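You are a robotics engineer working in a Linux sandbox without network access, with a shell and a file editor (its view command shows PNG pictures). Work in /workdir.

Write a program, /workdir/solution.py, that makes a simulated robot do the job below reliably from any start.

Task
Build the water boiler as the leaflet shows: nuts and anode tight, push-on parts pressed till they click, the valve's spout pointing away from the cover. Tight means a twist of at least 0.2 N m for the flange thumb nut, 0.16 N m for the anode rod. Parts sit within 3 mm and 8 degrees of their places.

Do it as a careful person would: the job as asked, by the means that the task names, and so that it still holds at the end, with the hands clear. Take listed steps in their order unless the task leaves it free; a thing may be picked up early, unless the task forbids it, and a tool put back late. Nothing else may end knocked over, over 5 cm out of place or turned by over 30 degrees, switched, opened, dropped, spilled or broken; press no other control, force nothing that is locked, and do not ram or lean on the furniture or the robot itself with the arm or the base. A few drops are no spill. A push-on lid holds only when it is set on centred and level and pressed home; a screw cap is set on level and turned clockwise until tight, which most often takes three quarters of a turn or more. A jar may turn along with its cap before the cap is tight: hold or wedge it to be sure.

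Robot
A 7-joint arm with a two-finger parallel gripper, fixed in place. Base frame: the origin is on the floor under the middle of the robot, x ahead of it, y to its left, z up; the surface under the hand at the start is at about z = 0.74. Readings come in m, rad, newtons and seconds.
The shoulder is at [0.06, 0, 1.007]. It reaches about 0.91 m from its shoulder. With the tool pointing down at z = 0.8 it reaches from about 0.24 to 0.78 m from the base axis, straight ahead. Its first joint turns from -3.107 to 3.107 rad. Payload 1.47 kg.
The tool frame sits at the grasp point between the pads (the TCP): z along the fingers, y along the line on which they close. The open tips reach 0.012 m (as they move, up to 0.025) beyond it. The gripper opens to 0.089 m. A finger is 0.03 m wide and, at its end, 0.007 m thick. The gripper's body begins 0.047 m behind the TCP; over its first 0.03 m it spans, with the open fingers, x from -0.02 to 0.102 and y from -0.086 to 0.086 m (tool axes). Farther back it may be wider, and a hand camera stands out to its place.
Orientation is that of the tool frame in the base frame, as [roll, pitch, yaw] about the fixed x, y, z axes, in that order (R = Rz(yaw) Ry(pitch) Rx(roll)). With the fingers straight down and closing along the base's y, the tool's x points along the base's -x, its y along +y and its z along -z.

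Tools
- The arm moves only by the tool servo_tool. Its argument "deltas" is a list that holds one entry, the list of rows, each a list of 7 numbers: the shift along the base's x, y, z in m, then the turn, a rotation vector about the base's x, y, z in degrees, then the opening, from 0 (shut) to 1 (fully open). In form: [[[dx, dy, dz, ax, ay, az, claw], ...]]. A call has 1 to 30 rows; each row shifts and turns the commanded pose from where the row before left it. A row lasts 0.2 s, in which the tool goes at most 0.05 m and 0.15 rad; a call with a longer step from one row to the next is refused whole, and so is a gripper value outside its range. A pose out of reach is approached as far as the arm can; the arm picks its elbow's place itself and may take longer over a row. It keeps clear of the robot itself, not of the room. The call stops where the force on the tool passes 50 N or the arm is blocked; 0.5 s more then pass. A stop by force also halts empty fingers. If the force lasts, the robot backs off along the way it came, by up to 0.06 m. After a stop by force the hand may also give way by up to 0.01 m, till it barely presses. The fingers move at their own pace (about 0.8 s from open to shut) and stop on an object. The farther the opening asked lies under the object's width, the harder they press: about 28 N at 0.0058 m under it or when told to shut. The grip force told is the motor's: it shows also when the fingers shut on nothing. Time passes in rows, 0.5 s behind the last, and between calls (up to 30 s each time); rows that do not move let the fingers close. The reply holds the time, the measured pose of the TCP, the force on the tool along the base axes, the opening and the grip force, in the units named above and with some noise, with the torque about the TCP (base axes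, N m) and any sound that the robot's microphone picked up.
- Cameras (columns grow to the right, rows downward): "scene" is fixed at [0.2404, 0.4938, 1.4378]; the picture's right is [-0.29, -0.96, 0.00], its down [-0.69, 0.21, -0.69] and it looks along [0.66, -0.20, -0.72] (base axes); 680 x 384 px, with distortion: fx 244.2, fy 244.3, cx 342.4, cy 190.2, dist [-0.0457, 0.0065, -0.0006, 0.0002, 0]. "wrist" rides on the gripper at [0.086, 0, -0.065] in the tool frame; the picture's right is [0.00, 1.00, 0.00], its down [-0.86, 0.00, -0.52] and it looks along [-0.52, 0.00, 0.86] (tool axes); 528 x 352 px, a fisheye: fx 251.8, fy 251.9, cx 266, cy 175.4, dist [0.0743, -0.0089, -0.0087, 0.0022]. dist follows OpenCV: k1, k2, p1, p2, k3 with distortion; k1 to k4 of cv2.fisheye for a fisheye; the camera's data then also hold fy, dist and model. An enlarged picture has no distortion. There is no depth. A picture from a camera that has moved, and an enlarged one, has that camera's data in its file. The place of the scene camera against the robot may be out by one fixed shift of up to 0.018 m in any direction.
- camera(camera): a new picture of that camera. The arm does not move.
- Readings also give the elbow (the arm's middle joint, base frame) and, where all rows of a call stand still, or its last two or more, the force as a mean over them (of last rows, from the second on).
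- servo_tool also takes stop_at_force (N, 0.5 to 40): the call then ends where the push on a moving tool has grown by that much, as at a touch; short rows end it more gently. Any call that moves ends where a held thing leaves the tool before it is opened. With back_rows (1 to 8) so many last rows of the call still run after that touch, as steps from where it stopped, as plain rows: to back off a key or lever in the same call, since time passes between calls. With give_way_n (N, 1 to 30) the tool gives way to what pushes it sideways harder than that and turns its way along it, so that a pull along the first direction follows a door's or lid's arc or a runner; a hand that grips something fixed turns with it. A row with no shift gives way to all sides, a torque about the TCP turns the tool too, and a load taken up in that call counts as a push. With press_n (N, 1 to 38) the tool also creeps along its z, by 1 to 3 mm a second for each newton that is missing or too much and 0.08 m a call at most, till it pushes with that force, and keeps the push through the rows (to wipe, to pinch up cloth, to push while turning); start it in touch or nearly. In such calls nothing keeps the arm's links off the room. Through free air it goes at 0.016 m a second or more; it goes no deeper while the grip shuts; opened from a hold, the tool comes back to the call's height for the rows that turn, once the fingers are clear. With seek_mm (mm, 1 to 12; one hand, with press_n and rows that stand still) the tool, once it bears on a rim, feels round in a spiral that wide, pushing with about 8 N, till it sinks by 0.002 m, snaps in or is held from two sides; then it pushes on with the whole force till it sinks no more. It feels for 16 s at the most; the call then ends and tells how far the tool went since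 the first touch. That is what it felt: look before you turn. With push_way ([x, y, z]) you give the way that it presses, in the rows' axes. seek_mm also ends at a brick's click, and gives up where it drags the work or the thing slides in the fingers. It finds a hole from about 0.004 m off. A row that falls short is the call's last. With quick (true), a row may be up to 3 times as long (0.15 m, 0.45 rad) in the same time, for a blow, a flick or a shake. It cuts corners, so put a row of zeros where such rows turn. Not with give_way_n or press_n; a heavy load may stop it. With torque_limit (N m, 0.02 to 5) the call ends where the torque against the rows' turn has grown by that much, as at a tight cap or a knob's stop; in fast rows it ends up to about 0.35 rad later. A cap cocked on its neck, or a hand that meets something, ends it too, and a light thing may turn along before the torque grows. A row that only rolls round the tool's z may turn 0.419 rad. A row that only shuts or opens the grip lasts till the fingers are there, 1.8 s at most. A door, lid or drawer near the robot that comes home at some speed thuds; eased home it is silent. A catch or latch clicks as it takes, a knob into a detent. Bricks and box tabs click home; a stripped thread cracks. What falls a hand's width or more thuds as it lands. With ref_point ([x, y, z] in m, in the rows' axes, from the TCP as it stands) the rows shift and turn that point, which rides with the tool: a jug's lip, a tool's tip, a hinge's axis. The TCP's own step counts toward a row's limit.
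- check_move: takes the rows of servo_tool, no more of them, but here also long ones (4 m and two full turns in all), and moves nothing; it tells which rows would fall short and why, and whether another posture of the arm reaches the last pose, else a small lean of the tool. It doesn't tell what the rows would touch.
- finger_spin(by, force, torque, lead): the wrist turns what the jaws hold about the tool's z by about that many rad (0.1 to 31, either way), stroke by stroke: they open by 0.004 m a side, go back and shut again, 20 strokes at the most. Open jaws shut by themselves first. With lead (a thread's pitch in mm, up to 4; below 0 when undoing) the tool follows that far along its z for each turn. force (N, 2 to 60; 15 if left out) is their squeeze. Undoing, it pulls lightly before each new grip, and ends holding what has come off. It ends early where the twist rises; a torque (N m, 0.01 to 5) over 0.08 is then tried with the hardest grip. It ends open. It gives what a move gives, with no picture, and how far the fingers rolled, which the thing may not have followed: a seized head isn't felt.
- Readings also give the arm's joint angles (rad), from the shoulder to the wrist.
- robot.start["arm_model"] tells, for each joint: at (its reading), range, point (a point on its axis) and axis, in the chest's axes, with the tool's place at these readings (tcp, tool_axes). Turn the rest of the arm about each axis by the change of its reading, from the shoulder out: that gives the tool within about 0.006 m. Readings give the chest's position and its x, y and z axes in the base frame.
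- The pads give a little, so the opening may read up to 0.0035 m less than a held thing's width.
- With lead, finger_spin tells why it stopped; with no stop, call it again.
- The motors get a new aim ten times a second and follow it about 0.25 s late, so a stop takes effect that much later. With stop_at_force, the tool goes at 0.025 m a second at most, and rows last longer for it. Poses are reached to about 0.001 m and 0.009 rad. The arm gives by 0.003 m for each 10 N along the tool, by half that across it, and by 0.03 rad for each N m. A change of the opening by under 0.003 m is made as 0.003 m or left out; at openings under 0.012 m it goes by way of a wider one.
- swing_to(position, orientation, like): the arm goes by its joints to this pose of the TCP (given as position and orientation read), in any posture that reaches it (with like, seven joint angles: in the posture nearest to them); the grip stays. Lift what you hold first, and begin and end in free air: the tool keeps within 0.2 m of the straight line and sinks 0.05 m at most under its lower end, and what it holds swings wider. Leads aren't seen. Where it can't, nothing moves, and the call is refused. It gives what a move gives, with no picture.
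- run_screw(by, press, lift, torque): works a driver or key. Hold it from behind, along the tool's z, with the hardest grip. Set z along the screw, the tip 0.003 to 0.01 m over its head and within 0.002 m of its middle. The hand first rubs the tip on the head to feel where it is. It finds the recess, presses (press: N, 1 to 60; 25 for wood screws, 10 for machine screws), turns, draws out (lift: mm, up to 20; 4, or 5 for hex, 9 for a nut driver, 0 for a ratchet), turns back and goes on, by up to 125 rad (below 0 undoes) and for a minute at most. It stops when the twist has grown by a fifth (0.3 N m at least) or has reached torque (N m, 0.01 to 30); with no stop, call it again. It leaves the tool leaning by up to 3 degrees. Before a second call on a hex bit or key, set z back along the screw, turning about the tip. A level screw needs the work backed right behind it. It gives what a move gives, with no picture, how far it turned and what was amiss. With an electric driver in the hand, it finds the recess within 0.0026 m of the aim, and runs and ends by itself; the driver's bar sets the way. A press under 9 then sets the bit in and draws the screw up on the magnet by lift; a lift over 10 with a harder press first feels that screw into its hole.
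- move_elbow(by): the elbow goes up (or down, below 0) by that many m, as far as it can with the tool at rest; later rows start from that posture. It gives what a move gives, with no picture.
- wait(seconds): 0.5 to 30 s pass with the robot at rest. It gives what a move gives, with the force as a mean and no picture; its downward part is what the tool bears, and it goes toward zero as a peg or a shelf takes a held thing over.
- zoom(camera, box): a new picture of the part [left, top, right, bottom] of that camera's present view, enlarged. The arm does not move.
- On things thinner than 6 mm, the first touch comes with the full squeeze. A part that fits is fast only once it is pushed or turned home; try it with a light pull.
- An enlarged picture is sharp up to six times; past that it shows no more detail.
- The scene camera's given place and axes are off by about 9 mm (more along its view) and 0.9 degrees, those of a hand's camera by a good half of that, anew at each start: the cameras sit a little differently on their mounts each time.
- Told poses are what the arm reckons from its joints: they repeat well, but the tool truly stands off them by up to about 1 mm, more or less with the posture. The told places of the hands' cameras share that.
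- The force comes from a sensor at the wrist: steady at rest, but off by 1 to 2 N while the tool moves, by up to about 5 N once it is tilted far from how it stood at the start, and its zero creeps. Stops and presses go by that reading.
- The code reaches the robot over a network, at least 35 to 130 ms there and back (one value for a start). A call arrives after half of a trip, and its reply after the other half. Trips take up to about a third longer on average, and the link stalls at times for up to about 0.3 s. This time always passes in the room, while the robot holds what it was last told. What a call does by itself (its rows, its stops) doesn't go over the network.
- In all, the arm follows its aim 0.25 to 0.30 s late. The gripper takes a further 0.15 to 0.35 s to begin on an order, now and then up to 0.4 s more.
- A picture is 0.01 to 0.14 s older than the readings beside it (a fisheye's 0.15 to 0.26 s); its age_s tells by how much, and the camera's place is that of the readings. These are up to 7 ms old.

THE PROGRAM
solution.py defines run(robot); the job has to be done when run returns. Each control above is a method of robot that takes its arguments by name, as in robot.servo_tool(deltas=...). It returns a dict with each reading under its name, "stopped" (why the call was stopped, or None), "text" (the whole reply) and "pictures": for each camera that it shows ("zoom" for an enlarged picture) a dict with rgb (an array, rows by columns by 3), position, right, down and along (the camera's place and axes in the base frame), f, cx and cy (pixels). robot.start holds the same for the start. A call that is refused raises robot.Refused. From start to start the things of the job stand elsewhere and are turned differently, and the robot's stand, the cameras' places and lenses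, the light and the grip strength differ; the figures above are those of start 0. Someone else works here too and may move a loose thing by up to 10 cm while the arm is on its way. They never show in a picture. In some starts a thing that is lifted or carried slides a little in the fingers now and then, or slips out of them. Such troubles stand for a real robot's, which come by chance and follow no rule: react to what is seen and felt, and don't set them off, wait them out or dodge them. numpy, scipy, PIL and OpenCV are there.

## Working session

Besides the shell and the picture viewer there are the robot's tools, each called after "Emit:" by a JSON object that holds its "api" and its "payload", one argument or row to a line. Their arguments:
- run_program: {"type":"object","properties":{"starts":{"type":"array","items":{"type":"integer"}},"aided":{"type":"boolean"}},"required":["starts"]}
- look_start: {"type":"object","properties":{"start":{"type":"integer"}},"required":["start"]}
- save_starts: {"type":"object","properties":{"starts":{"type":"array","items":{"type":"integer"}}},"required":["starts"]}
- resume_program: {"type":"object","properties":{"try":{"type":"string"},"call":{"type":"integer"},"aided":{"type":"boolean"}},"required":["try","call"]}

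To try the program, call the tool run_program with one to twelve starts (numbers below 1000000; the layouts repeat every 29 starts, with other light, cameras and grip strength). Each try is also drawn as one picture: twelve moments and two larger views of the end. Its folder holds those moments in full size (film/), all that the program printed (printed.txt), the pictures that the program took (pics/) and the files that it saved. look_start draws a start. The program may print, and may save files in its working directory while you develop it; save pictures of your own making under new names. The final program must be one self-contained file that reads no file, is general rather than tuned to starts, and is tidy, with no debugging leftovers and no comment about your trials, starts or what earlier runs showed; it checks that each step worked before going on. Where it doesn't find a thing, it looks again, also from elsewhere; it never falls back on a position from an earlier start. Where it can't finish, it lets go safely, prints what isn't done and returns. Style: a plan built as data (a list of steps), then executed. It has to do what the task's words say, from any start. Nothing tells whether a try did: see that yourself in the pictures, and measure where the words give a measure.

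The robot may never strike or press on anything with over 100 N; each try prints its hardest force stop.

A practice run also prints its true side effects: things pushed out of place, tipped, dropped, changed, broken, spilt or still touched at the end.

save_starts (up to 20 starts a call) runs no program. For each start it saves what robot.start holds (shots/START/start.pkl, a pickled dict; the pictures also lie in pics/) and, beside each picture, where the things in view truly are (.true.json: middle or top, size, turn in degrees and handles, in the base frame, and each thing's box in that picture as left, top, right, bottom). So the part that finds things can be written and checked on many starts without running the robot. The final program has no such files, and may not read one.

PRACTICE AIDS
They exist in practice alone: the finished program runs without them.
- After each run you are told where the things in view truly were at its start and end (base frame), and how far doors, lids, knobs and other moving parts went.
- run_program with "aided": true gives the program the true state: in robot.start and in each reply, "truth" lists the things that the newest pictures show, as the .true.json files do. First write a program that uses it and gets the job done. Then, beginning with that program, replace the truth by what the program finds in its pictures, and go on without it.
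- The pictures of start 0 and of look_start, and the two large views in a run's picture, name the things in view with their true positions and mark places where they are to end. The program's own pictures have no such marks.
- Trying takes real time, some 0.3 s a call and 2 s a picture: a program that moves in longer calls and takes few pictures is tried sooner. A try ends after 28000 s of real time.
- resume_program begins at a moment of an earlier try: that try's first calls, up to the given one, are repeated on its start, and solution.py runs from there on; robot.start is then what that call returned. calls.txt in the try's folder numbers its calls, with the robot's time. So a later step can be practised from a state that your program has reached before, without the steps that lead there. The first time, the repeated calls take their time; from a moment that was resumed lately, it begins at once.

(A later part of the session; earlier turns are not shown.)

```bash
cd /workdir && cat src/65_scene.py src/70_plan.py
```

```text
# ---------------------------------------------------------------- what is where

STOCK = {"tank": 1, "leaflet": 1, "cover": 1, "element": 1, "rack": 1, "stand": 1, "thermostat": 1, "blue collar": 1,
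         "red collar": 1, "anode cap": 1, "anode": 1, "valve": 1, "gasket": 1, "knob": 1, "pipe cap": 1, "lamp": 1,
         "bush": 4, "nut": 4}
PARTS = set(STOCK) - {"tank", "leaflet", "rack", "stand"}
RODS = {"anode", "thermostat"}
PEGS = RODS | {"lamp"}
SURE, FAIR, FAINT = 0.7, 0.48, 0.3


def is_toppled(kind, pose):
    return kind not in PEGS | {"valve"} and tilt(pose) > 20 * DEG


@dataclass(eq=False)
class Thing:
    """Something on the table. While its trust is zero it is lost, and its pose is where it was last seen."""
    kind: str
    shape: Shape
    pose: np.ndarray = None
    trust: float = 0.0
    disturbed: bool = False                      # whether it may have turned over unseen
    misses: list = field(default_factory=list)   # tool poses at which taking it has failed

    @property
    def middle(self):
        return apply(self.pose, self.shape.middle)

    @property
    def skin(self):
        return apply(self.pose, self.shape.skin)

    @property
    def is_doubtful(self):
        """Whether a look from above is not enough to tell how it lies."""
        return self.kind in PARTS and (self.disturbed or self.trust < SURE or self.kind in RODS or is_toppled(self.kind, self.pose))


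@functools.lru_cache(maxsize=100)
def top_of(shape, pose_numbers):
    """The cells under a posed shape, and its heights there."""
    pose = np.reshape(pose_numbers, (4, 4))
    cells = cell_of(apply(pose, shape.skin))
    window = tuple(slice(low, high + 1) for low, high in zip(cells.min(0), cells.max(0)))
    cells = np.moveaxis(np.mgrid[window], 0, -1)
    return window, shape.from_above(pose, place_of(cells.reshape(-1, 2)))[0].reshape(cells.shape[:2])


class Relief:
    """The heights of all that the hand has to keep clear of, cell by cell."""

    def __init__(self, ground, solids):
        self.heights, self.widened = ground.copy(), {}
        for shape, pose in solids:
            window, heights = top_of(shape, tuple(pose.flat))
            self.heights[window] = np.maximum(self.heights[window], np.rint(heights / MM))

    def room(self, points, margin):
        """How high each point is over all that lies within margin mm of it sideways."""
        if margin not in self.widened:
            size = 2 * round(margin * MM / CELL) + 1
            self.widened[margin] = cv2.dilate(self.heights, cv2.getStructuringElement(cv2.MORPH_ELLIPSE, (size, size)))
        cells = cell_of(points)
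        return points[..., 2] - self.widened[margin][cells[..., 0], cells[..., 1]] * MM

    def crowding(self, tool, opening):
        """A cost that is 0 where the hand has ample room and grows to infinity where it would touch."""
        hand, cost = hand_at(opening), 0.0
        for points, gap, margins in ((hand.fingers, 1.8 * MM, (8, 6, 4, 2)), (hand.rest, 5 * MM, (16, 10, 6, 4))):
            points = apply(tool, points)
            cost += next((c for c, m in zip((0, 0.3, 0.8, 2), margins) if self.room(points, m).min() > gap), np.inf)
        return cost

    def hides(self, point, eye):
        way = eye - point
        return self.room(point + np.outer(np.arange(0.02, norm(way), 0.005), unit(way)), 2).min() < 0


class Scene:
    """The table and the things on it."""

    def __init__(self, shoulder):
        self.shoulder = shoulder
        self.things = [Thing(kind, SHAPES[kind]) for kind, count in STOCK.items() for _ in range(count)]
        self.tank, self.mirages = self.things[0], []   # mirages: points at which a closer look found nothing
        self.inland, self.area, self.ground = None, np.ones(GRID, bool), np.full(GRID, TABLE_Z / MM + 280, np.int16)

    def set_table(self, corners):
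        """Takes all that lies well beyond the table's far sides as wall, and the robot's column as a post."""
        table = cells_inside(corners)
        self.inland, self.area = distance_to_zero(table), distance_to_zero(1 - table) < 0.03
        sides = np.roll(corners, -1, axis=0) - corners
        front = np.abs(((self.shoulder[:2] - corners) * unit(sides)[:, ::-1] * [1, -1]).sum(1)).argmin()
        opened = np.roll(corners, -front, axis=0)
        opened[:2] += unit(opened[1] - opened[2])
        beyond = distance_to_zero(1 - cells_inside(opened))
        self.ground = np.select([beyond > 0.2, beyond > 0], [1500, TABLE_Z / MM + 30], TABLE_Z / MM).astype(np.int16)
        cv2.circle(self.ground, tuple(map(int, cell_of(self.shoulder)[::-1])), round(0.085 / CELL), 1150, -1)

    def of_kind(self, kind):
        return [thing for thing in self.things if thing.kind == kind]

    def solids(self, *but, lost=False):
        return [(t.shape, t.pose) for t in self.things if t.pose is not None and t not in but and (t.trust or lost)]

    def relief(self, *but):
        return Relief(self.ground, self.solids(*but, lost=True))

    def is_taken(self, thing, pose):
        """Whether a known thing fills much of the space that this thing would need."""
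        core = apply(pose, thing.shape.middle + 0.8 * (thing.shape.skin[::3] - thing.shape.middle))
        return any((other.shape.distance(other.pose, core) < -MM).mean() > 0.25
                   for other in self.things if other.trust and {thing.kind, other.kind} != {"element", "stand"})

    def is_worth_a_look(self, point):
        return norm((point - self.shoulder)[:2]) < 1.0 and all(norm(point - mirage) > 0.025 for mirage in self.mirages)

    def offers(self, view, thing, count):
        """Poses at which the pictures show a lost thing, each with its trust, the likeliest first."""
        guesses = [guess for rest in RESTS[thing.kind] for guess in view.guesses(thing, rest, self.area, count)
                   if thing.kind not in PARTS or self.is_worth_a_look(apply(guess[1], thing.shape.middle))]
        slack, best = 3 + min(thing.shape.reach / MM / 20, 7), max([0] + [score for score, _ in guesses])
        fits = [measure(view.pictures, thing, pose, self.solids(), slack) for score, pose in guesses if score > 0.45 * best]
        return sorted(fits, key=lambda fit: 0.2 * is_toppled(thing.kind, fit[0]) - fit[1])

    def search(self, pictures, kinds=STOCK, least=FAIR):
        """Looks for lost things in pictures taken from above; the surest finds are booked first."""
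        view, offers = TopView(pictures), {}
        for shape, pose in self.solids():
            view.explain(shape, pose)
        for choosy, kind in itertools.product((True, False), STOCK):
            lost = [thing for thing in self.of_kind(kind) if kind in kinds and not thing.trust]
            key = kind, len(self.solids())
            if lost and key not in offers:
                offers[key] = self.offers(view, lost[0], len(lost) + 2)
            for pose, trust in offers.get(key, []):
                doubtful = SHAPES[kind].reach < 0.08 and (trust < SURE or is_toppled(kind, pose))
                if lost and trust > least and not (choosy and doubtful) and not self.is_taken(lost[0], pose):
                    lost.sort(key=lambda t: 1 if t.pose is None else norm(t.pose[:3, 3] - pose[:3, 3]))
                    thing = lost.pop(0)
                    thing.pose, thing.trust, thing.disturbed = pose, trust, thing.pose is not None
                    view.explain(thing.shape, pose)

    def refresh(self, pictures):
        """Checks the things in pictures from above, and looks for those that have gone."""
        gone = {}
        for thing in (thing for thing in self.things if thing.trust):
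            showing = [p for p in pictures if p.sees(thing.skin[::7], self.solids(thing)).mean() > 0.75]
            if showing:
                pose, trust = measure(showing, thing, thing.pose, self.solids(thing), 3)
                if trust < max(0.4, 0.7 * thing.trust):
                    gone[thing] = thing.trust
                elif thing.shape.reach < 0.1 or norm(pose[:3, 3] - thing.pose[:3, 3]) > 5 * MM:
                    thing.pose = pose
        for thing in gone:
            thing.trust = 0.0
        self.search(pictures, set(STOCK) - PARTS)
        for thing, trust in gone.items():
            if thing.kind not in PARTS and not thing.trust:   # it has not moved, but something lies on it
                thing.trust = trust
        self.search(pictures, PARTS)

    def surprises(self, pictures, thing):
        return [Surprise(picture, self.solids(thing), self.inland > 0) for picture in pictures]

    def suspect(self, pictures, thing):
        """Books a lost part, with little trust, at the likeliest spot where its colours are not accounted for."""
        spots = [spot for surprise in self.surprises(pictures, thing) for spot in surprise.spots(thing.shape)
                 if self.is_worth_a_look(spot[1])]
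        if spots:
            thing.pose, thing.trust = shift(*max(spots, key=lambda spot: spot[0])[1] - thing.shape.middle), 0.1

    def free_spots(self, thing, *shunned):
        """Places on the table that are easy to reach, have room all round and lie far from shunned things, the best first."""
        rise = self.relief(thing).heights * MM - TABLE_Z
        room = np.minimum.reduce([distance_to_zero(rise < 0.003), distance_to_zero(rise < 0.05) - 0.035, self.inland - 0.03])
        cells = np.argwhere(room[::10, ::10] > 0.7 * thing.shape.reach + 0.005) * 10
        places = place_of(cells)
        cost = (np.maximum(thing.shape.reach + 0.05 - room[tuple(cells.T)], 0) * 10 + norm(places - thing.middle[:2])
                + np.maximum(np.abs(norm(places - self.shoulder[:2]) - 0.5) - 0.08, 0) * 6)
        for other in shunned:
            cost += np.maximum(0.1 + 2.5 * thing.shape.reach - norm(places - other.middle[:2]), 0) * 10
        spots = []
        for place in places[np.argsort(cost)[:700]]:
            if all(norm(place - spot) > 0.1 for spot in spots):
                spots.append(place)
        return spots[:8]


# ---------------------------------------------------------------- the plan

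@dataclass(frozen=True)
class Step:
    """A part and its place on the tank. Heights are those of the part's foot over the tank's, in mm."""
    part: str
    place: tuple
    entry: float      # where the part first meets what takes it
    captive: float    # from where on it cannot fall off any more
    loose: float      # how far it slides without being fastened
    home: float       # where it ends
    fastening: str = "lay"
    torque: float = 0.0   # N m
    pitch: float = 0.0    # mm
    turns: int = 24       # how many turns about its axis are as good as each other

    def pose(self, height, yaw=0.0):
        return at(*self.place, height) @ turn(z=yaw)

    @property
    def has_spout(self):
        return self.turns == 1

    def has_entered(self, height):
        return height < self.loose + min(5, (self.entry - self.loose) / 2)


PLAN = [
    Step("gasket", FLANGE, 106, 103, 100, 100),
    Step("element", FLANGE, 113, 66, 43, 43, turns=4),
    *[Step("bush", stud, 144, 137, 116, 116) for stud in STUDS],
    *[Step("nut", stud, 144, 139, 135, 128, "screw", torque=0.3, pitch=1.25) for stud in STUDS],
    Step("anode", ANODE_BOSS, 107, 75, 44, 33.5, "screw", torque=0.25, pitch=1.75),
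    Step("thermostat", FLANGE, 137.5, 90, 54.5, 53.5, "click"),
    Step("anode cap", ANODE_BOSS, 122.5, 112, 101, 100, "click"),
    Step("cover", FLANGE, 191, 108, 101, 100, "click", turns=4),
    Step("lamp", LAMP_HOLDER, 110, 105, 101, 100.5, "click"),
    Step("knob", FLANGE, 191, 185, 181, 180, "click"),
    Step("blue collar", COLD_PIPE, 134, 132.5, 100, 100),
    Step("red collar", HOT_PIPE, 134, 132.5, 100, 100),
    Step("pipe cap", HOT_PIPE, 134, 126, 116.5, 115.5, "click"),
    Step("valve", COLD_PIPE, 134, 124, 119, 114, "click", turns=1),
]
HOVER = 22   # mm over the entry, where a part and its place are measured

# The solids that a part is held by, if not its first one.
HANDLES = {"element": [1, 2], "anode": [1], "thermostat": [1], "cover": [1], "lamp": [0, 1], "valve": [0, 1]}
# Height and opening at which the finger tips press on parts that have something standing in their middle.
PRESS_SPOTS = {"thermostat": (0.105, 0.015), "cover": (0.078, 0.02)}
BESIDE_KNOB = (0.0645, 0.058)
RINGS = {"gasket", "bush", "blue collar", "red collar"}   # these fit either way up


def head_of(kind):
    """The topmost solid that a part is held by."""
    return SHAPES[kind].solids[HANDLES.get(kind, [0])[-1]]


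# ---------------------------------------------------------------- choosing a grasp

APPROACH, RELEASE_GAP = 0.06, 0.009
PAD_SPOTS = np.array(list(itertools.product((0, 4, -4, 8, -8, 11, -11, 14, -14), (*np.arange(-10.5, 8), 9, 11, 14)))) * MM


@dataclass
class Grasp:
    cost: float
    grip: np.ndarray     # the part's pose in the tool frame
    target: np.ndarray   # where the part is let go
    width: float
    opening: float


def pinches(kind, pose):
    """The ways to pinch a part: the line of closing, the width, and points that the pads may bear on, 1 mm apart."""
    shape, axis = SHAPES[kind], pose[:3, 2]
    across = unit(np.cross(UP, axis)) if abs(axis[2]) < 0.99 else pose[:3, 0]
    ring = np.array([np.cos(a) * across + np.sin(a) * np.cross(axis, across) for a in np.arange(36) * 10 * DEG])
    if kind == "element" and abs(axis[2]) < 0.6:
        plate = shape.solids[0]
        edge = max((level(k * np.pi / 2) for k in range(4)), key=lambda way: way @ pose[2, :3])
        line = apply(pose @ plate.place, np.outer(plate.half[0] - np.arange(25) * MM, edge))
        yield from ((side * axis, 2 * plate.half[2], line) for side in (-1, 1))
    for solid in (shape.solids[k] for k in HANDLES.get(kind, [0])):
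        line = apply(pose, np.outer(np.arange(solid.low + MM / 2, solid.high, MM), UP))
        yield from ((way, 2 * solid.radius, line) for way in ring if abs(way[2]) < 0.51)
        for low, high in {(solid.low, solid.high), (0.0, 2 * shape.middle[2])}:
            if abs(axis[2]) < 0.3 and high - low < 0.07:
                radius = 0.9 * (solid.radius if low else min(s.radius for s in shape.solids[:2]))
                for skew in (0, 10, -10, 20, -20) if kind == "lamp" and not low else (0,):
                    way = apply(turn(z=skew * DEG), axis)
                    width = np.ptp(apply(pose, shape.skin) @ way) if skew else high - low
                    yield from ((side * way, width, apply(pose, (low + high) / 2 * UP) + radius * ring) for side in (-1, 1))


class GraspPlanner:
    """Finds a grasp with which the hand can both take a thing and let it go at one of the targets."""

    def __init__(self, arm, relief, thing, targets, slant=(-50, 60), headroom=APPROACH):
        """slant holds the least and most lean of the tool at a target, in degrees; below zero the camera is on
        the low side. headroom is the height from which the tool has to come straight down there."""
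        self.arm, self.relief, self.thing, self.targets = arm, relief, thing, targets
        self.slant, self.headroom = np.array(slant) * DEG, max(headroom, APPROACH)
        self.strains = {}

    def strain(self, tool, headroom):
        """A cost for the arm's posture at a pose that it comes to from straight above."""
        key = (headroom, *np.rint(tool[:3, 3] / 0.01), *np.rint(tool[:3, 1:3].ravel() * 20))
        if key not in self.strains:
            solve, self.strains[key] = self.arm.kinematics.solve, np.inf
            low = solve(tool)
            room = 0 if low is None else self.relief.room(self.arm.kinematics.forearm(low), 20).min(initial=1)
            if room > 0.012:
                high = solve(shift(z=headroom) @ tool)
                if high is not None and np.abs(high - low).max() < 1.2:
                    self.strains[key] = (1.5 * (solve(shift(z=max(TABLE_Z + 0.19 - tool[2, 3], 0)) @ tool) is None)
                                         + 0.05 * low[6] ** 2 + Kinematics.TWIST @ low ** 2
                                         + 2 * max(0.9 - low[3], low[3] - 2.7, abs(low[6]) - 2.6, -0.5 - low[5], 0)
                                         + 8 * max(low[0] - 1.55, 0) + 20 * max(0.05 - room, 0))
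        return self.strains[key]

    def cost_at(self, part, grip, opening, headroom=APPROACH):
        tool = part @ inverse(grip)
        cost = self.relief.crowding(tool, opening)
        if np.isfinite(cost):
            eye = apply(tool, self.arm.mount[:3, 3]) + 0.05 * UP
            cost += self.strain(tool, headroom) + self.relief.hides(apply(tool, 0.02 * UP), eye)
        return cost

    def best_target(self, grip, width):
        """The lowest cost of letting go with a grip, and the target that has it."""
        costs = [self.cost_at(target, grip, width + RELEASE_GAP, self.headroom) + 0.002 * k for k, target in enumerate(self.targets)]
        return min(costs), self.targets[np.argmin(costs)]

    def attitudes(self):
        """The tool's turns that are worth trying, each with a first cost."""
        for closing, width, bearing in pinches(self.thing.kind, self.thing.pose):
            down = unit(closing * closing[2] - UP)
            for lean in np.r_[-60:61:10, -15:16:10] * DEG:
                tool = pose_of(bearing.mean(0), np.column_stack([np.cross(closing, down), closing, down])) @ turn(y=lean)
                there = self.targets[0] @ inverse(self.thing.pose) @ tool
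                slant = np.arctan2(there[2, 0], -there[2, 2])
                if self.slant[0] - DEG < slant < self.slant[1] + DEG and abs(there[2, 1]) < 0.55:
                    endwise = abs(closing @ self.thing.pose[:3, 2])
                    missed = sum(norm(turn_between(miss, tool)) < 30 * DEG for miss in self.thing.misses)
                    cost = lean ** 2 + 2.5 * abs(slant) + 6 * closing[2] ** 2 + endwise * (31 - 30 * endwise) + 2 * missed
                    if self.thing.kind == "valve" and tilt(self.thing.pose) < 20 * DEG:
                        cost += 2 * abs(closing @ self.thing.pose[:3, 0])   # the fingers keep well clear of the spout
                    yield cost, tool, width, bearing

    def grips(self, attitude, width, bearing):
        """Grips in one attitude, by where on the pads the part is held, each with a cost; the firmest first."""
        thing, tips = self.thing, np.vstack([hand_at(width).tips, hand_at(width + 0.008).tips])
        origins = np.c_[-PAD_SPOTS[:, 0], np.zeros(len(PAD_SPOTS)), PAD_SPOTS[:, 1] - tip_depth(width)]
        on_pad = apply(inverse(attitude), bearing) - origins[:, None]
        inset = np.minimum(15 * MM - np.abs(on_pad[..., 0]), tip_depth(width) - on_pad[..., 2])
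        firmness = np.clip(inset / (4 * MM), 0, 1).sum(1)
        tips = apply(attitude, tips + origins[:, None])
        shut, wide = thing.shape.distance(thing.pose, tips).reshape(len(tips), 2, -1).min(2).T
        needs_depth = thing.kind == "gasket" and self.relief.room(thing.middle, 16) < 0   # it gives once its bore is free
        good = (firmness > (7 if needs_depth else 1.5)) & (shut > -0.6 * MM) & (wide > 1.8 * MM)
        for move in (np.eye(4), self.targets[0] @ inverse(thing.pose)):
            good &= self.relief.room(apply(move, tips), 2).min(1) > 1.8 * MM
        costs = 8 / np.clip(firmness, 0.1, 14) + (PAD_SPOTS[:, 0] / 0.014) ** 2 + 0.1 * np.abs(PAD_SPOTS[:, 1]) / 0.014
        good = [k for k in np.argsort(costs) if good[k]]
        columns = [[k for k in good if PAD_SPOTS[k, 0] == x] for x in set(PAD_SPOTS[good, 0])]
        for k in sorted((k for column in columns for k in column[:7:3]), key=costs.__getitem__):
            yield costs[k], inverse(attitude @ shift(*origins[k])) @ thing.pose

    def spares_part(self, grip, width, opening):
        """Whether the hand meets the part with nothing but its pads, also on its way down to it and up from it."""
        shape, shut, wide = self.thing.shape, hand_at(width), hand_at(opening)
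        lifts = np.array([lift * (grip @ inverse(pose))[:3, 2] for pose in (self.thing.pose, self.targets[0])
                          for lift in np.arange(0, 0.02 + shape.reach, 0.012)])[:, None]
        return (shape.distance(grip, shut.fingers).min() > -0.6 * MM and shape.distance(grip, shut.rest).min() > 4 * MM
                and shape.distance(grip, wide.fingers[::3] + lifts).min() > 1.8 * MM
                and shape.distance(grip, wide.rest[::2] + lifts).min() > 4 * MM)

    def best(self):
        best, found = None, 0
        for first_cost, attitude, width, bearing in sorted(self.attitudes(), key=lambda option: option[0]):
            if best and (first_cost + 0.6 > best.cost or found > 40):
                break
            for grip_cost, grip in self.grips(attitude, width, bearing):
                taking, opening = min((self.cost_at(self.thing.pose, grip, width + gap) + extra, width + gap)
                                      for gap, extra in ((0.016, 0), (0.008, 0.6)))
                cost = first_cost + grip_cost + taking
                if cost >= (best.cost if best else np.inf) or not self.spares_part(grip, width, opening):
                    continue
                leaving, target = self.best_target(grip, width)
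                if np.isfinite(leaving):
                    found += 1
                    if not best or cost + leaving < best.cost:
                        best = Grasp(cost + leaving, grip, target, width, opening)
                    break
        return best
```

```bash
cd /workdir && cat src/40_arm.py; cat keep/048_start253/printed.txt; echo ------; cat keep/048_start260/printed.txt; ls keep/048_start253 | head; cat dev.py
```

```text
# ---------------------------------------------------------------- the arm

FULL_OPENING = 0.0887
MAST = np.array([-0.11, 0.17])
WRIST = np.array([0, 0, -0.247])
FOREARM = np.array([(0, 45), (0, -47), (40, -47), (80, -42), (60, 0), (130, -20), (120, 0), (180, 0), (240, 0)]) * MM
STILL = np.zeros(6)
GIVE = np.array([0.2, 0.2, 0.45]) * MM   # how far the arm yields to a newton


def hand_down(yaw, lean=0.0):
    """The tool pointing down with its camera toward yaw; lean swings the fingers to the camera's side."""
    return turn(z=yaw) @ turn(x=np.pi) @ turn(y=lean)


def is_flipped(joints, meant):
    """Whether the shoulder or the wrist stands the other way round than meant, where the arm soon runs out of reach."""
    return np.abs(joints - meant)[[2, 4]].max() > 1.4


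class Kinematics:
    """The arm's joints, kept with the elbow up and with little twist in the upper arm and forearm."""

    TWIST = np.array([0, 0, 1, 0, 0.25, 0, 0])

    def __init__(self, start):
        model, chest = start["arm_model"], np.array(start["chest position"])
        self.reading, self.limits = np.array(model["at"]), np.array(model["range"])
        self.points, self.axes = np.array(model["point"]) + chest, unit(model["axis"])
        self.tool = pose_of(np.array(model["tcp"]) + chest, Rotation.from_matrix(np.array(model["tool_axes"]).T).as_matrix())
        self.shoulder = self.points[0]
        self.limits[3, 1] += 0.08   # the elbow needs less to spare where it folds
        self.limits[0, 1] = 1.9     # beyond this the shoulder meets the mast

    def forward(self, joints):
        """The tool's pose, and a point and the axis of each joint."""
        turns = Rotation.from_rotvec(self.axes * (joints - self.reading)[:, None]).as_matrix()
        rotation, offset, points, axes = np.eye(3), np.zeros(3), np.empty((7, 3)), np.empty((7, 3))
        for k in range(7):
            points[k], axes[k] = rotation @ self.points[k] + offset, rotation @ self.axes[k]
            rotation = rotation @ turns[k]
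            offset = points[k] - rotation @ self.points[k]
        return pose_of(offset, rotation) @ self.tool, points, axes

    def lag(self, joints, pose):
        """How far the tool is from a pose, and how it moves with each joint."""
        reached, points, axes = self.forward(joints)
        return (np.r_[pose[:3, 3] - reached[:3, 3], 0.3 * turn_between(reached, pose)],
                np.vstack([np.cross(axes, reached[:3, 3] - points).T, 0.3 * axes.T]))

    def follow(self, joints, pose):
        """The posture in which rows bring the arm to a pose nearby: the joints move as little as they can."""
        for _ in range(2):
            miss, rates = self.lag(joints, pose)
            step = np.linalg.lstsq(rates, miss, rcond=0.02)[0]
            joints = joints + step / max(1, 2 * np.abs(step).max())
        return joints

    def solve(self, pose, spare=0.12):
        """Joint angles that reach the pose with so many radians to spare, or None."""
        behind = apply(pose, WRIST) - self.shoulder
        if not 0.1 + spare / 3 < norm(behind) < 0.74:
            return None
        joints = np.array([heading(behind), 0.1, 0, 1.5, 0, 1.3, 0])
        joints[6] = heading(self.forward(joints)[0][:3, :3].T @ pose[:3, 0])
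        for _ in range(25):
            miss, rates = self.lag(joints, pose)
            if norm(miss) < 2e-4:
                break
            left, gains, right = np.linalg.svd(rates)
            step, idle = right[:6].T @ (left.T @ miss * gains / (gains ** 2 + 1e-4)), right[6]
            step -= 0.6 * idle * (idle @ (self.TWIST * (joints + step))) / (idle @ (self.TWIST * idle) + 0.02)
            joints += step * min(1, 0.5 / np.abs(step).max())
        else:
            return None
        joints[6] = wrap(joints[6])
        room = np.r_[joints - self.limits[:, 0], self.limits[:, 1] - joints, joints[3] - 0.47, joints[5] + 1.32,
                     3 * (norm(self.forward(joints)[1][3, :2] - MAST) - 0.07)]
        return joints if room.min() > spare else None

    def overreach(self, pose):
        """The level shift that brings a pose well within the length of the arm."""
        behind = apply(pose, WRIST) - self.shoulder
        length = np.hypot(behind @ pose[:3, 2], norm(np.cross(behind, pose[:3, 2])) - 0.076)
        return -1.2 * max(length - 0.641, 0) * level(heading(behind))

    def forearm(self, joints):
        """Points on the wrist's housing and the forearm, but for those by the shoulder, which the robot minds itself."""
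        _, points, axes = self.forward(joints)
        back = axes[4] * np.sign(axes[4] @ (points[3] - points[4]))
        skin = np.vstack([ball(points[4] + along * back + aside * axes[5], 0.05) for along, aside in FOREARM])
        return skin[norm(skin[:, :2] - self.shoulder[:2]) > 0.11]


class Arm:
    """The robot's controls, with a record of where the tool is and where it is aimed."""

    def __init__(self, robot):
        self.robot, self.kinematics = robot, Kinematics(robot.start)
        self.lens = robot.start["pictures"]["wrist"]
        self.clicks, self.tint, self.free_force = 0, np.zeros(3), np.zeros(3)
        self.note(robot.start)
        self.aim, self.doubt = self.pose, 1.0
        self.opening = min(self.width, FULL_OPENING)
        self.told_mount = self.mount = inverse(self.pose) @ camera_pose(self.lens)

    def note(self, reply):
        self.reply, self.stopped = reply, reply["stopped"]
        self.pose = pose_of(reply["position"], Rotation.from_euler("xyz", reply["orientation"]).as_matrix())
        self.joints, self.width = np.array(reply["joint angles"]), reply["gripper_width"]
        self.force, self.torque = np.array(reply["force"]), np.array(reply["wrist_torque"])
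        self.listen(reply)
        if "leant on" in reply["text"]:
            print("The arm has touched something.")

    def listen(self, reply):
        """Counts the parts that have snapped in, less those that have popped out again."""
        heard = "".join(line for line in reply["text"].splitlines() if line.startswith("heard"))
        self.clicks += heard.count("snap") + heard.count("click") - heard.count("pop")

    def call(self, control, **arguments):
        try:
            self.note(getattr(self.robot, control)(**arguments))
        except self.robot.Refused as refusal:
            raise Trouble(f"{control} was refused ({refusal})") from refusal

    def lose_aim(self):
        """After a touch the robot has set its own aim; take the reading till free moves tell better."""
        self.aim, self.doubt = self.pose, 4.0

    def rows(self, rows, **options):
        claw = float(np.clip(self.opening / FULL_OPENING, 0, 1))
        self.call("servo_tool", deltas=[[[*map(float, row), claw] for row in rows]], **options)

    def move(self, *poses, step=0.025, rest=1, free=True, **options):
        """Moves the tool straight through the poses; returns False if it did not get there."""
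        rows, goal = [], poses[-1]
        for last, pose in zip([self.aim, *poses], poses):
            way, rotation = pose[:3, 3] - last[:3, 3], turn_between(last, pose)
            count = int(max(1, np.ceil(norm(way) / step), np.ceil(norm(rotation) / 0.14)))
            rows += [np.r_[way, rotation / DEG] / count] * count
        rows += [STILL] * rest
        for first in range(0, len(rows), 30):
            gripped = self.reply["finger_force"] > 1.5
            self.rows(rows[first:first + 30], **options)
            if self.stopped or "out of reach" in self.reply["text"] or gripped and self.reply["finger_force"] < 0.8:
                break
        if self.stopped or norm(self.pose[:3, 3] - goal[:3, 3]) > 4 * MM or norm(turn_between(self.pose, goal)) > 3 * DEG:
            self.lose_aim()
            return False
        self.aim = goal
        if free and self.doubt:
            share = self.doubt / (self.doubt + 1)
            self.aim = pose_of(goal[:3, 3] + share * (self.pose[:3, 3] - goal[:3, 3]),
                               (turn(*share * turn_between(goal, self.pose)) @ goal)[:3, :3])
            self.doubt = share
        return True

    def nudge(self, way):
        """Shifts the aim of a tool that bears on something."""
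        self.rows([np.r_[way, 0, 0, 0], STILL, STILL])

    def weigh(self):
        """Comes to rest in free air and takes the force there as the zero for what follows."""
        self.rows([STILL, STILL])
        self.free_force = self.force

    @property
    def push(self):
        return self.force - self.free_force

    def relax(self):
        """Gives way till the tool hardly pushes on anything."""
        for _ in range(5):
            if norm(self.push * [1, 1, 0.5]) > 3:
                self.nudge(self.push * GIVE)
        self.lose_aim()

    def swing(self, goal, joints):
        """Goes by the joints to the goal; returns False if that was refused or stopped."""
        angles = Rotation.from_matrix(goal[:3, :3]).as_euler("xyz")
        try:
            self.call("swing_to", position=goal[:3, 3].tolist(), orientation=angles.tolist(), like=joints.tolist())
        except Trouble:
            return False
        self.aim, self.doubt = goal, 0.0
        if self.stopped or norm(self.pose[:3, 3] - goal[:3, 3]) > 3 * MM:
            self.lose_aim()
        return not self.stopped

    def raise_elbow(self, is_cramped=False):
        """The elbow sinks aside as the hand turns; that matters near the robot's body, and where the forearm has little room."""
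        for _ in range(3):
            if abs(self.joints[2]) > (0.15 if is_cramped else 0.3 if self.joints[1] < -0.2 else np.inf):
                self.call("move_elbow", by=0.2)

    def fingers(self, opening):
        self.opening = float(np.clip(opening, 0, FULL_OPENING))
        self.rows([STILL])

    def look(self, points):
        """An enlarged picture of the wrist camera that holds these points."""
        local = apply(inverse(self.pose @ self.mount), points)
        local[:, 2] = np.maximum(local[:, 2], 0.01)
        lens = self.lens
        matrix = np.array([[lens["f"], 0, lens["cx"]], [0, lens["fy"], lens["cy"]], [0, 0, 1]])
        pixels = cv2.fisheye.projectPoints(local[None], np.zeros(3), np.zeros(3), matrix, np.array(lens["dist"], float))[0][0]
        size = np.array(lens["rgb"].shape[1::-1])
        half = np.minimum(np.maximum(np.ptp(pixels, axis=0) / 2, 45), size / 2)
        centre = np.clip((pixels.min(0) + pixels.max(0)) / 2, half, size - half)
        return self.enlarge([*(centre - half), *(centre + half)])

    def enlarge(self, box):
        reply = self.robot.zoom(camera="wrist", box=[float(side) for side in box])
        self.listen(reply)
        return Picture(reply["pictures"]["zoom"], self.told_mount, self.mount, self.width, self.tint)


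def ball(centre, radius, ways=unit([w for w in itertools.product((-1, 0, 1), repeat=3) if any(w)])):
    """Points that stand for a ball."""
    return centre + radius * ways


The gasket is in place.
The element is in place.
The bush is in place.
The bush is in place.
The bush is in place.
The bush is in place.
nut: the nut is not in the fingers.
nut: the nut is not in the fingers.
nut: no free way was found.
While getting clear: no free way was found.
While getting clear: no free way was found.
While getting clear: no free way was found.
nut: the nut is not in the fingers.
The nut is in place.
The nut is in place.
nut: the nut was not found.
nut: the nut was not found.
nut: the nut was not found.
nut: the nut was not found.
nut: the nut was not found.
nut: the cover is not in the fingers.
nut: the nut was not found.
Not done: nut, nut, anode, thermostat, anode cap, cover, lamp, knob, blue collar, red collar, pipe cap, valve
------
The gasket is in place.
The element is in place.
The bush is in place.
The bush is in place.
The bush is in place.
The bush is in place.
The nut is in place.
The nut is in place.
The nut is in place.
The nut is in place.
The anode is in place.
The thermostat is in place.
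The anode cap is in place.
The cover is in place.
lamp: the lamp is not in the fingers.
lamp: no way was found to take the lamp.
lamp: no way was found to take the lamp.
lamp: the lamp was not found.
lamp: no way was found to take the lamp.
lamp: no way was found to take the lamp.
lamp: no way was found to take the lamp.
lamp: the lamp was not found.
lamp: the lamp was not found.
lamp: the lamp was not found.
lamp: no way was found to take the lamp.
Not done: lamp, knob, blue collar, red collar, pipe cap, valve
calls.txt
film
film.png
pics
printed.txt
solution.py
import os
os.environ['OPENBLAS_NUM_THREADS']='1'; os.environ['OMP_NUM_THREADS']='1'
import sys,glob,json,pickle,os,time
_src=''.join(open(f).read() for f in sorted(glob.glob('/workdir/src/*.py')))
open('/workdir/_all.py','w').write(_src)
sys.path.insert(0,'/workdir')
from _all import *
from mont import mont,pic
np.set_printoptions(precision=4,suppress=True,linewidth=170)
def raw(f):
    d=json.load(open(f.replace('.png','.json'))); d['rgb']=cv2.imread(f)[...,::-1].copy(); return d
def zooms(run): return sorted(glob.glob(f'/workdir/runs/{run}*/pics/*_zoom.png'),key=lambda f:int(os.path.basename(f).split('_')[0]))
TOLD=None
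def told_of(run):
    d=json.load(open(glob.glob(f'/workdir/runs/{run}*/pics/000_wrist.json')[0])); return d
NOM=pose_of((.0871,.0001,-.0648),Rotation.from_matrix(np.array([[0,1,0],[-.856,0,-.517],[-.517,0,.856]]).T).as_matrix())
def load(f,mount=NOM,w=.0887): return Picture(raw(f),NOM,mount,w)
def draw(p,items,scale=1,others=()):
    im=cv2.resize(p.rgb[...,::-1].astype('u1'),None,fx=scale,fy=scale,interpolation=cv2.INTER_CUBIC)
    for sh,po in items:
        o=Outline(p,sh,po,1,others,count=3000)
        for u,b in zip(o.pixels,o.border): cv2.circle(im,tuple(int(v) for v in ((u+.5)*scale-.5)*16),8,(0,255,0) if b else (255,0,255),-1,cv2.LINE_AA,4)
    return im
def fit_dims(make,dims,fixed,obs,poses,posefree,mount,fitmount,spreads=(5,4,3,2,1.5,1.2,1,1),sig=1.5,told=NOM):
    """obs: list of (picture, pose index); posefree: 6 plays in mm/deg (base axes)"""
    names=[k for k in dims if k not in fixed]; dims=dict(dims); d0=dict(dims); poses=list(poses); nd=len(names); n=nd+6*len(poses)+6
    play=np.r_[[sig]*nd,np.tile(np.array(posefree)*np.repeat([MM,DEG],3),len(poses)),np.repeat([10*MM,1*DEG],3)*fitmount]
    for spread in spreads:
        sh=make(**dims); alt=[make(**{**dims,k:dims[k]+1e-4}) for k in names]; H=np.eye(n); g=np.zeros(n); g[:nd]=[(d0[k]-dims[k])/sig for k in names]; ss=[]
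        for p,i in obs:
            p.remount(mount); o=Outline(p,sh,poses[i],int(2*spread+2),count=1500)
            if len(o.points)<5: continue
            gap=max(3*p.pixel_size(apply(poses[i],sh.middle)),sh.reach/60); E=sh.edges(poses[i],p.eye,gap); J=np.zeros((len(o.points),n))
            for j,a in enumerate(alt):
                E2=a.edges(poses[i],p.eye,gap)
                if E2.shape==E.shape: J[:,j]=((E2[o.index,:3]-E[o.index,:3])*o.slope).sum(1)/1e-4
            J[:,nd+6*i:nd+6*i+6]=o.motion(pose_of(poses[i][:3,3])); J[:,-6:]=-o.motion(p.camera); J*=play
            off,st=o.nearest(spread); w=o.weight*st/(1+(off/spread)**2)**2; H+=J.T@(J*w[:,None]); g+=J.T@(off*w); ss.append(np.sqrt((w*off**2).sum()/w.sum()))
        s=np.linalg.solve(H,g)*play
        for j,k in enumerate(names): dims[k]+=s[j]
        for i in range(len(poses)): poses[i]=moved(poses[i],pose_of(poses[i][:3,3]),s[nd+6*i:nd+6*i+6])
        mount=mount@shift(*s[-6:-3])@turn(*s[-3:])
    for p,i in obs: p.remount(mount)
    print({k:round(float(v),2) for k,v in dims.items()},'rms',np.round(ss,2))
    return dims,poses,mount
def survey_data(s):
    D=pickle.load(open(f'/workdir/data/{s}.pkl','rb'))
    for k in('tiles','cal'):
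        for d in D[k]: d['rgb']=cv2.imdecode(d['rgb'],1)
    return D

def lying(foot,axis,x=None):
    z=unit(axis); x=unit(np.cross(UP,z)) if x is None else unit(x-z*(z@x)); return pose_of(foot,np.c_[x,np.cross(z,x),z])
NAMES={'boiler tank':'tank','flange gasket':'gasket','heating element':'element','insulating bush':'bush','flange thumb nut':'nut','anode cap':'anode cap','terminal cover':'cover','thermostat knob':'knob','red pipe collar':'red collar','blue pipe collar':'blue collar','pipe end cap':'pipe cap','rod thermostat':'thermostat','anode rod':'anode','safety valve':'valve'}
def colour_samples(P,things,out,n=60):
    rng=np.random.default_rng(0)
    for p in P:
        vis=[(k,po) for k,po in things if p.holds(p.project(apply(po,SHAPES[k].skin))).any()]
        for k,po in vis:
            u=p.project(apply(po,SHAPES[k].skin)); lo,hi=np.clip(u.min(0)-14,3,524),np.clip(u.max(0)+14,3,524); px=rng.uniform(lo,hi,(400,2)); labs=[]
            for d in((0,0),(1.7,0),(-1.7,0),(0,1.7),(0,-1.7)):
                rays=p.rays(px+d); far=np.full(len(px),9.); lab=np.full(len(px),'table',object)
                for k2,p2 in vis+[('hand',p.tool)]:
                    sh=SHAPES.get(k2) or hand_at(p.width).shape; t,wi=sh.cast(p2,p.eye,rays); m=t<far; far[m]=t[m]; lab[m]=np.array([k2+'/'+x.colour for x in sh.solids],object)[wi[m]]
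                labs.append(lab)
            ok=np.all([l==labs[0] for l in labs],0); v=sample(p.tones,px[None])[0]
            for l in set(labs[0][ok]):
                if l.startswith(k+'/') or (l=='table' and k not in('element','stand','leaflet','anode')): out.setdefault(l,[]).append(v[ok&(labs[0]==l)][:n])
def fit_tone(v):
    w=np.ones(len(v))
    for _ in range(15):
        m=np.average(v,0,w); d=v-m; C=(d*w[:,None]).T@d/len(v); m2=(d@np.linalg.inv(C)*d).sum(1); w=(6+3)/(6+m2)
    L=np.linalg.cholesky(C+np.diag([.1,.015,.012])**2)
    return tuple(round(float(x),2) for x in np.r_[m,L[np.tril_indices(3)]])
def tiles(s):
    M,T=pickle.load(open('/workdir/data/cal.pkl','rb'))[s]; D=survey_data(s); P=[Picture(d,D['told'],M,.0887) for d in D['tiles']]; t=table_tint(P)
    for p in P: p.tint=t
    return D,P,T
def rgbmosaic(P,z=.74,cell=.002):
    X,Y=np.meshgrid(np.arange(1.2,-.3,-cell),np.arange(1.1,-.8,-cell),indexing='ij'); G=np.stack([X,Y,0*X+z],-1); im=np.zeros((*X.shape,3),'u1'); best=np.full(X.shape,1e9)
    for p in P:
        u=p.project(G); d=norm(u-[264,240]); m=p.holds(u)&(d<best); im[m]=sample(p.rgb,u)[m][:,::-1]; best[m]=d[m]
    return im,lambda q:np.int32(np.stack([(1.1-q[...,1])/cell,(1.2-q[...,0])/cell],-1))
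ALL=[0,7,10,21,1,4,8,13,18,19,22,23,24,25,27,28]

def recs(run,s):
    d=f'/workdir/runs/{run}_start{s}'; D=pickle.load(open(d+'/rec.pkl','rb'))
    def picture(r): return Picture(raw(pic(d,r['n'])),D['told'],D['mount'],r['width'],D['tint'])
    return D,picture

def studies(run,s):
    d=f'/workdir/keep/{run}_start{s}'; D=pickle.load(open(d+'/rec.pkl','rb')); D['dir']=d
    D['stud']=[r for r in D['stud'] if r.get('pics')]
    for r in D['stud']: r['n']=r['pics'][-1][0]
    return D
def state(D,n,what=None):
    r=min((r for r in D['stud'] if what in(None,r['what'])),key=lambda r:abs(r['n']-n)) if not isinstance(n,dict) else n
    sc=Scene(D['shoulder']); sc.set_table(D['corners']); sc.things=[Thing(k,SHAPES[k],p,t) for k,p,t in r['things']]; sc.tank=sc.things[0]
    for k,p in r['built']: sc.tank.shape=sc.tank.shape.joined(SHAPES[k],p)
    return r,sc,sc.things[r['index']],[Picture(raw(pic(D['dir'],m)),D['told'],D['mount'],w,D['tint']) for m,w in r['pics']]
def builder(D,sc):
    B=Builder.__new__(Builder); B.arm=Arm.__new__(Arm); B.arm.kinematics=Kinematics(D['model']); B.arm.mount=D['mount']; B.scene=sc; B.held=None; return B

def survey_of(d):
    D=pickle.load(open(d+'/rec.pkl','rb')); ns=[int(l.split()[0]) for l in open(d+'/calls.txt') if 'zoom' in l]
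    P=[]
    for f in sorted(glob.glob(d+'/pics/*_zoom.png'),key=lambda f:int(os.path.basename(f).split('_')[0]))[:20]:
        p=Picture(raw(f),D['told'],D['mount'],.0887,D['tint'])
        if P and abs(p.f-P[0].f)>1: break
        P.append(p)
    sc=Scene(D['shoulder'] if 'shoulder' in D else np.array([.06,0,1.007])); sc.set_table(table_outline(TopView(P)))
    sc.tank.pose,sc.tank.trust=D['things'][0][1],.9
    return D,P,sc
def true_of(start):
    out={}
    for f in glob.glob(f'/workdir/shots/{start%29}/pics/*.true.json'):
        T=json.load(open(f)); T=T if isinstance(T,list) else next(v for v in T.values() if isinstance(v,list))
        for t in T: out.setdefault(t['name'],t)
    return out

def replay_survey(d):
    z=[int(l.split()[0]) for l in open(d+'/calls.txt') if l.split()[-1]=='zoom']
    fs=sorted(glob.glob(d+'/pics/*_zoom.png'),key=lambda f:int(os.path.basename(f).split('_')[0]))
    st=pickle.load(open('shots/1/start.pkl','rb')); P=[Picture(raw(f),NOM,NOM,.0887,np.zeros(3)) for f in fs[:25]]
    k=next(i for i,p in enumerate(P) if abs(p.f-P[0].f)>1); T=P[:k]; C=[p for p in P[k:k+5] if abs(p.f-P[k].f)<1]; tint=table_tint(T)
    for p in P: p.tint=np.float32(tint)
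    sc=Scene(Kinematics(st).shoulder); view=TopView(T); sc.set_table(table_outline(view))
    for thing in (sc.tank,*sc.of_kind('leaflet')):
        fits=[fit_shape([max(T,key=lambda p:p.sees(apply(pose,thing.shape.skin[::9])).sum())],thing.shape,pose,(14,14,8,0,0,4))+(score,) for score,pose in view.guesses(thing,UPRIGHT,sc.area,3)]
        thing.pose=max(fits,key=lambda f:f[1]*f[2])[0]; thing.pose[2,3]=TABLE_Z; view.explain(thing.shape,thing.pose)
    mount,sc.tank.pose,sc.tank.trust=fit_mount(C,sc.tank.shape,sc.tank.pose,NOM)
    for p in P: p.remount(mount)
    corners=table_outline(TopView(T)); sc.set_table(corners); sc.search(T); sc.search(T,{'rack'},FAINT)
    D=dict(things=[(t.kind,t.pose,t.trust) for t in sc.things],corners=corners,mount=mount,tint=tint,model={k:st[k] for k in('arm_model','chest position')})
    return D,sc,lambda n,w=.0887:Picture(raw(fs[z.index(n)]),NOM,mount,w,tint)
```

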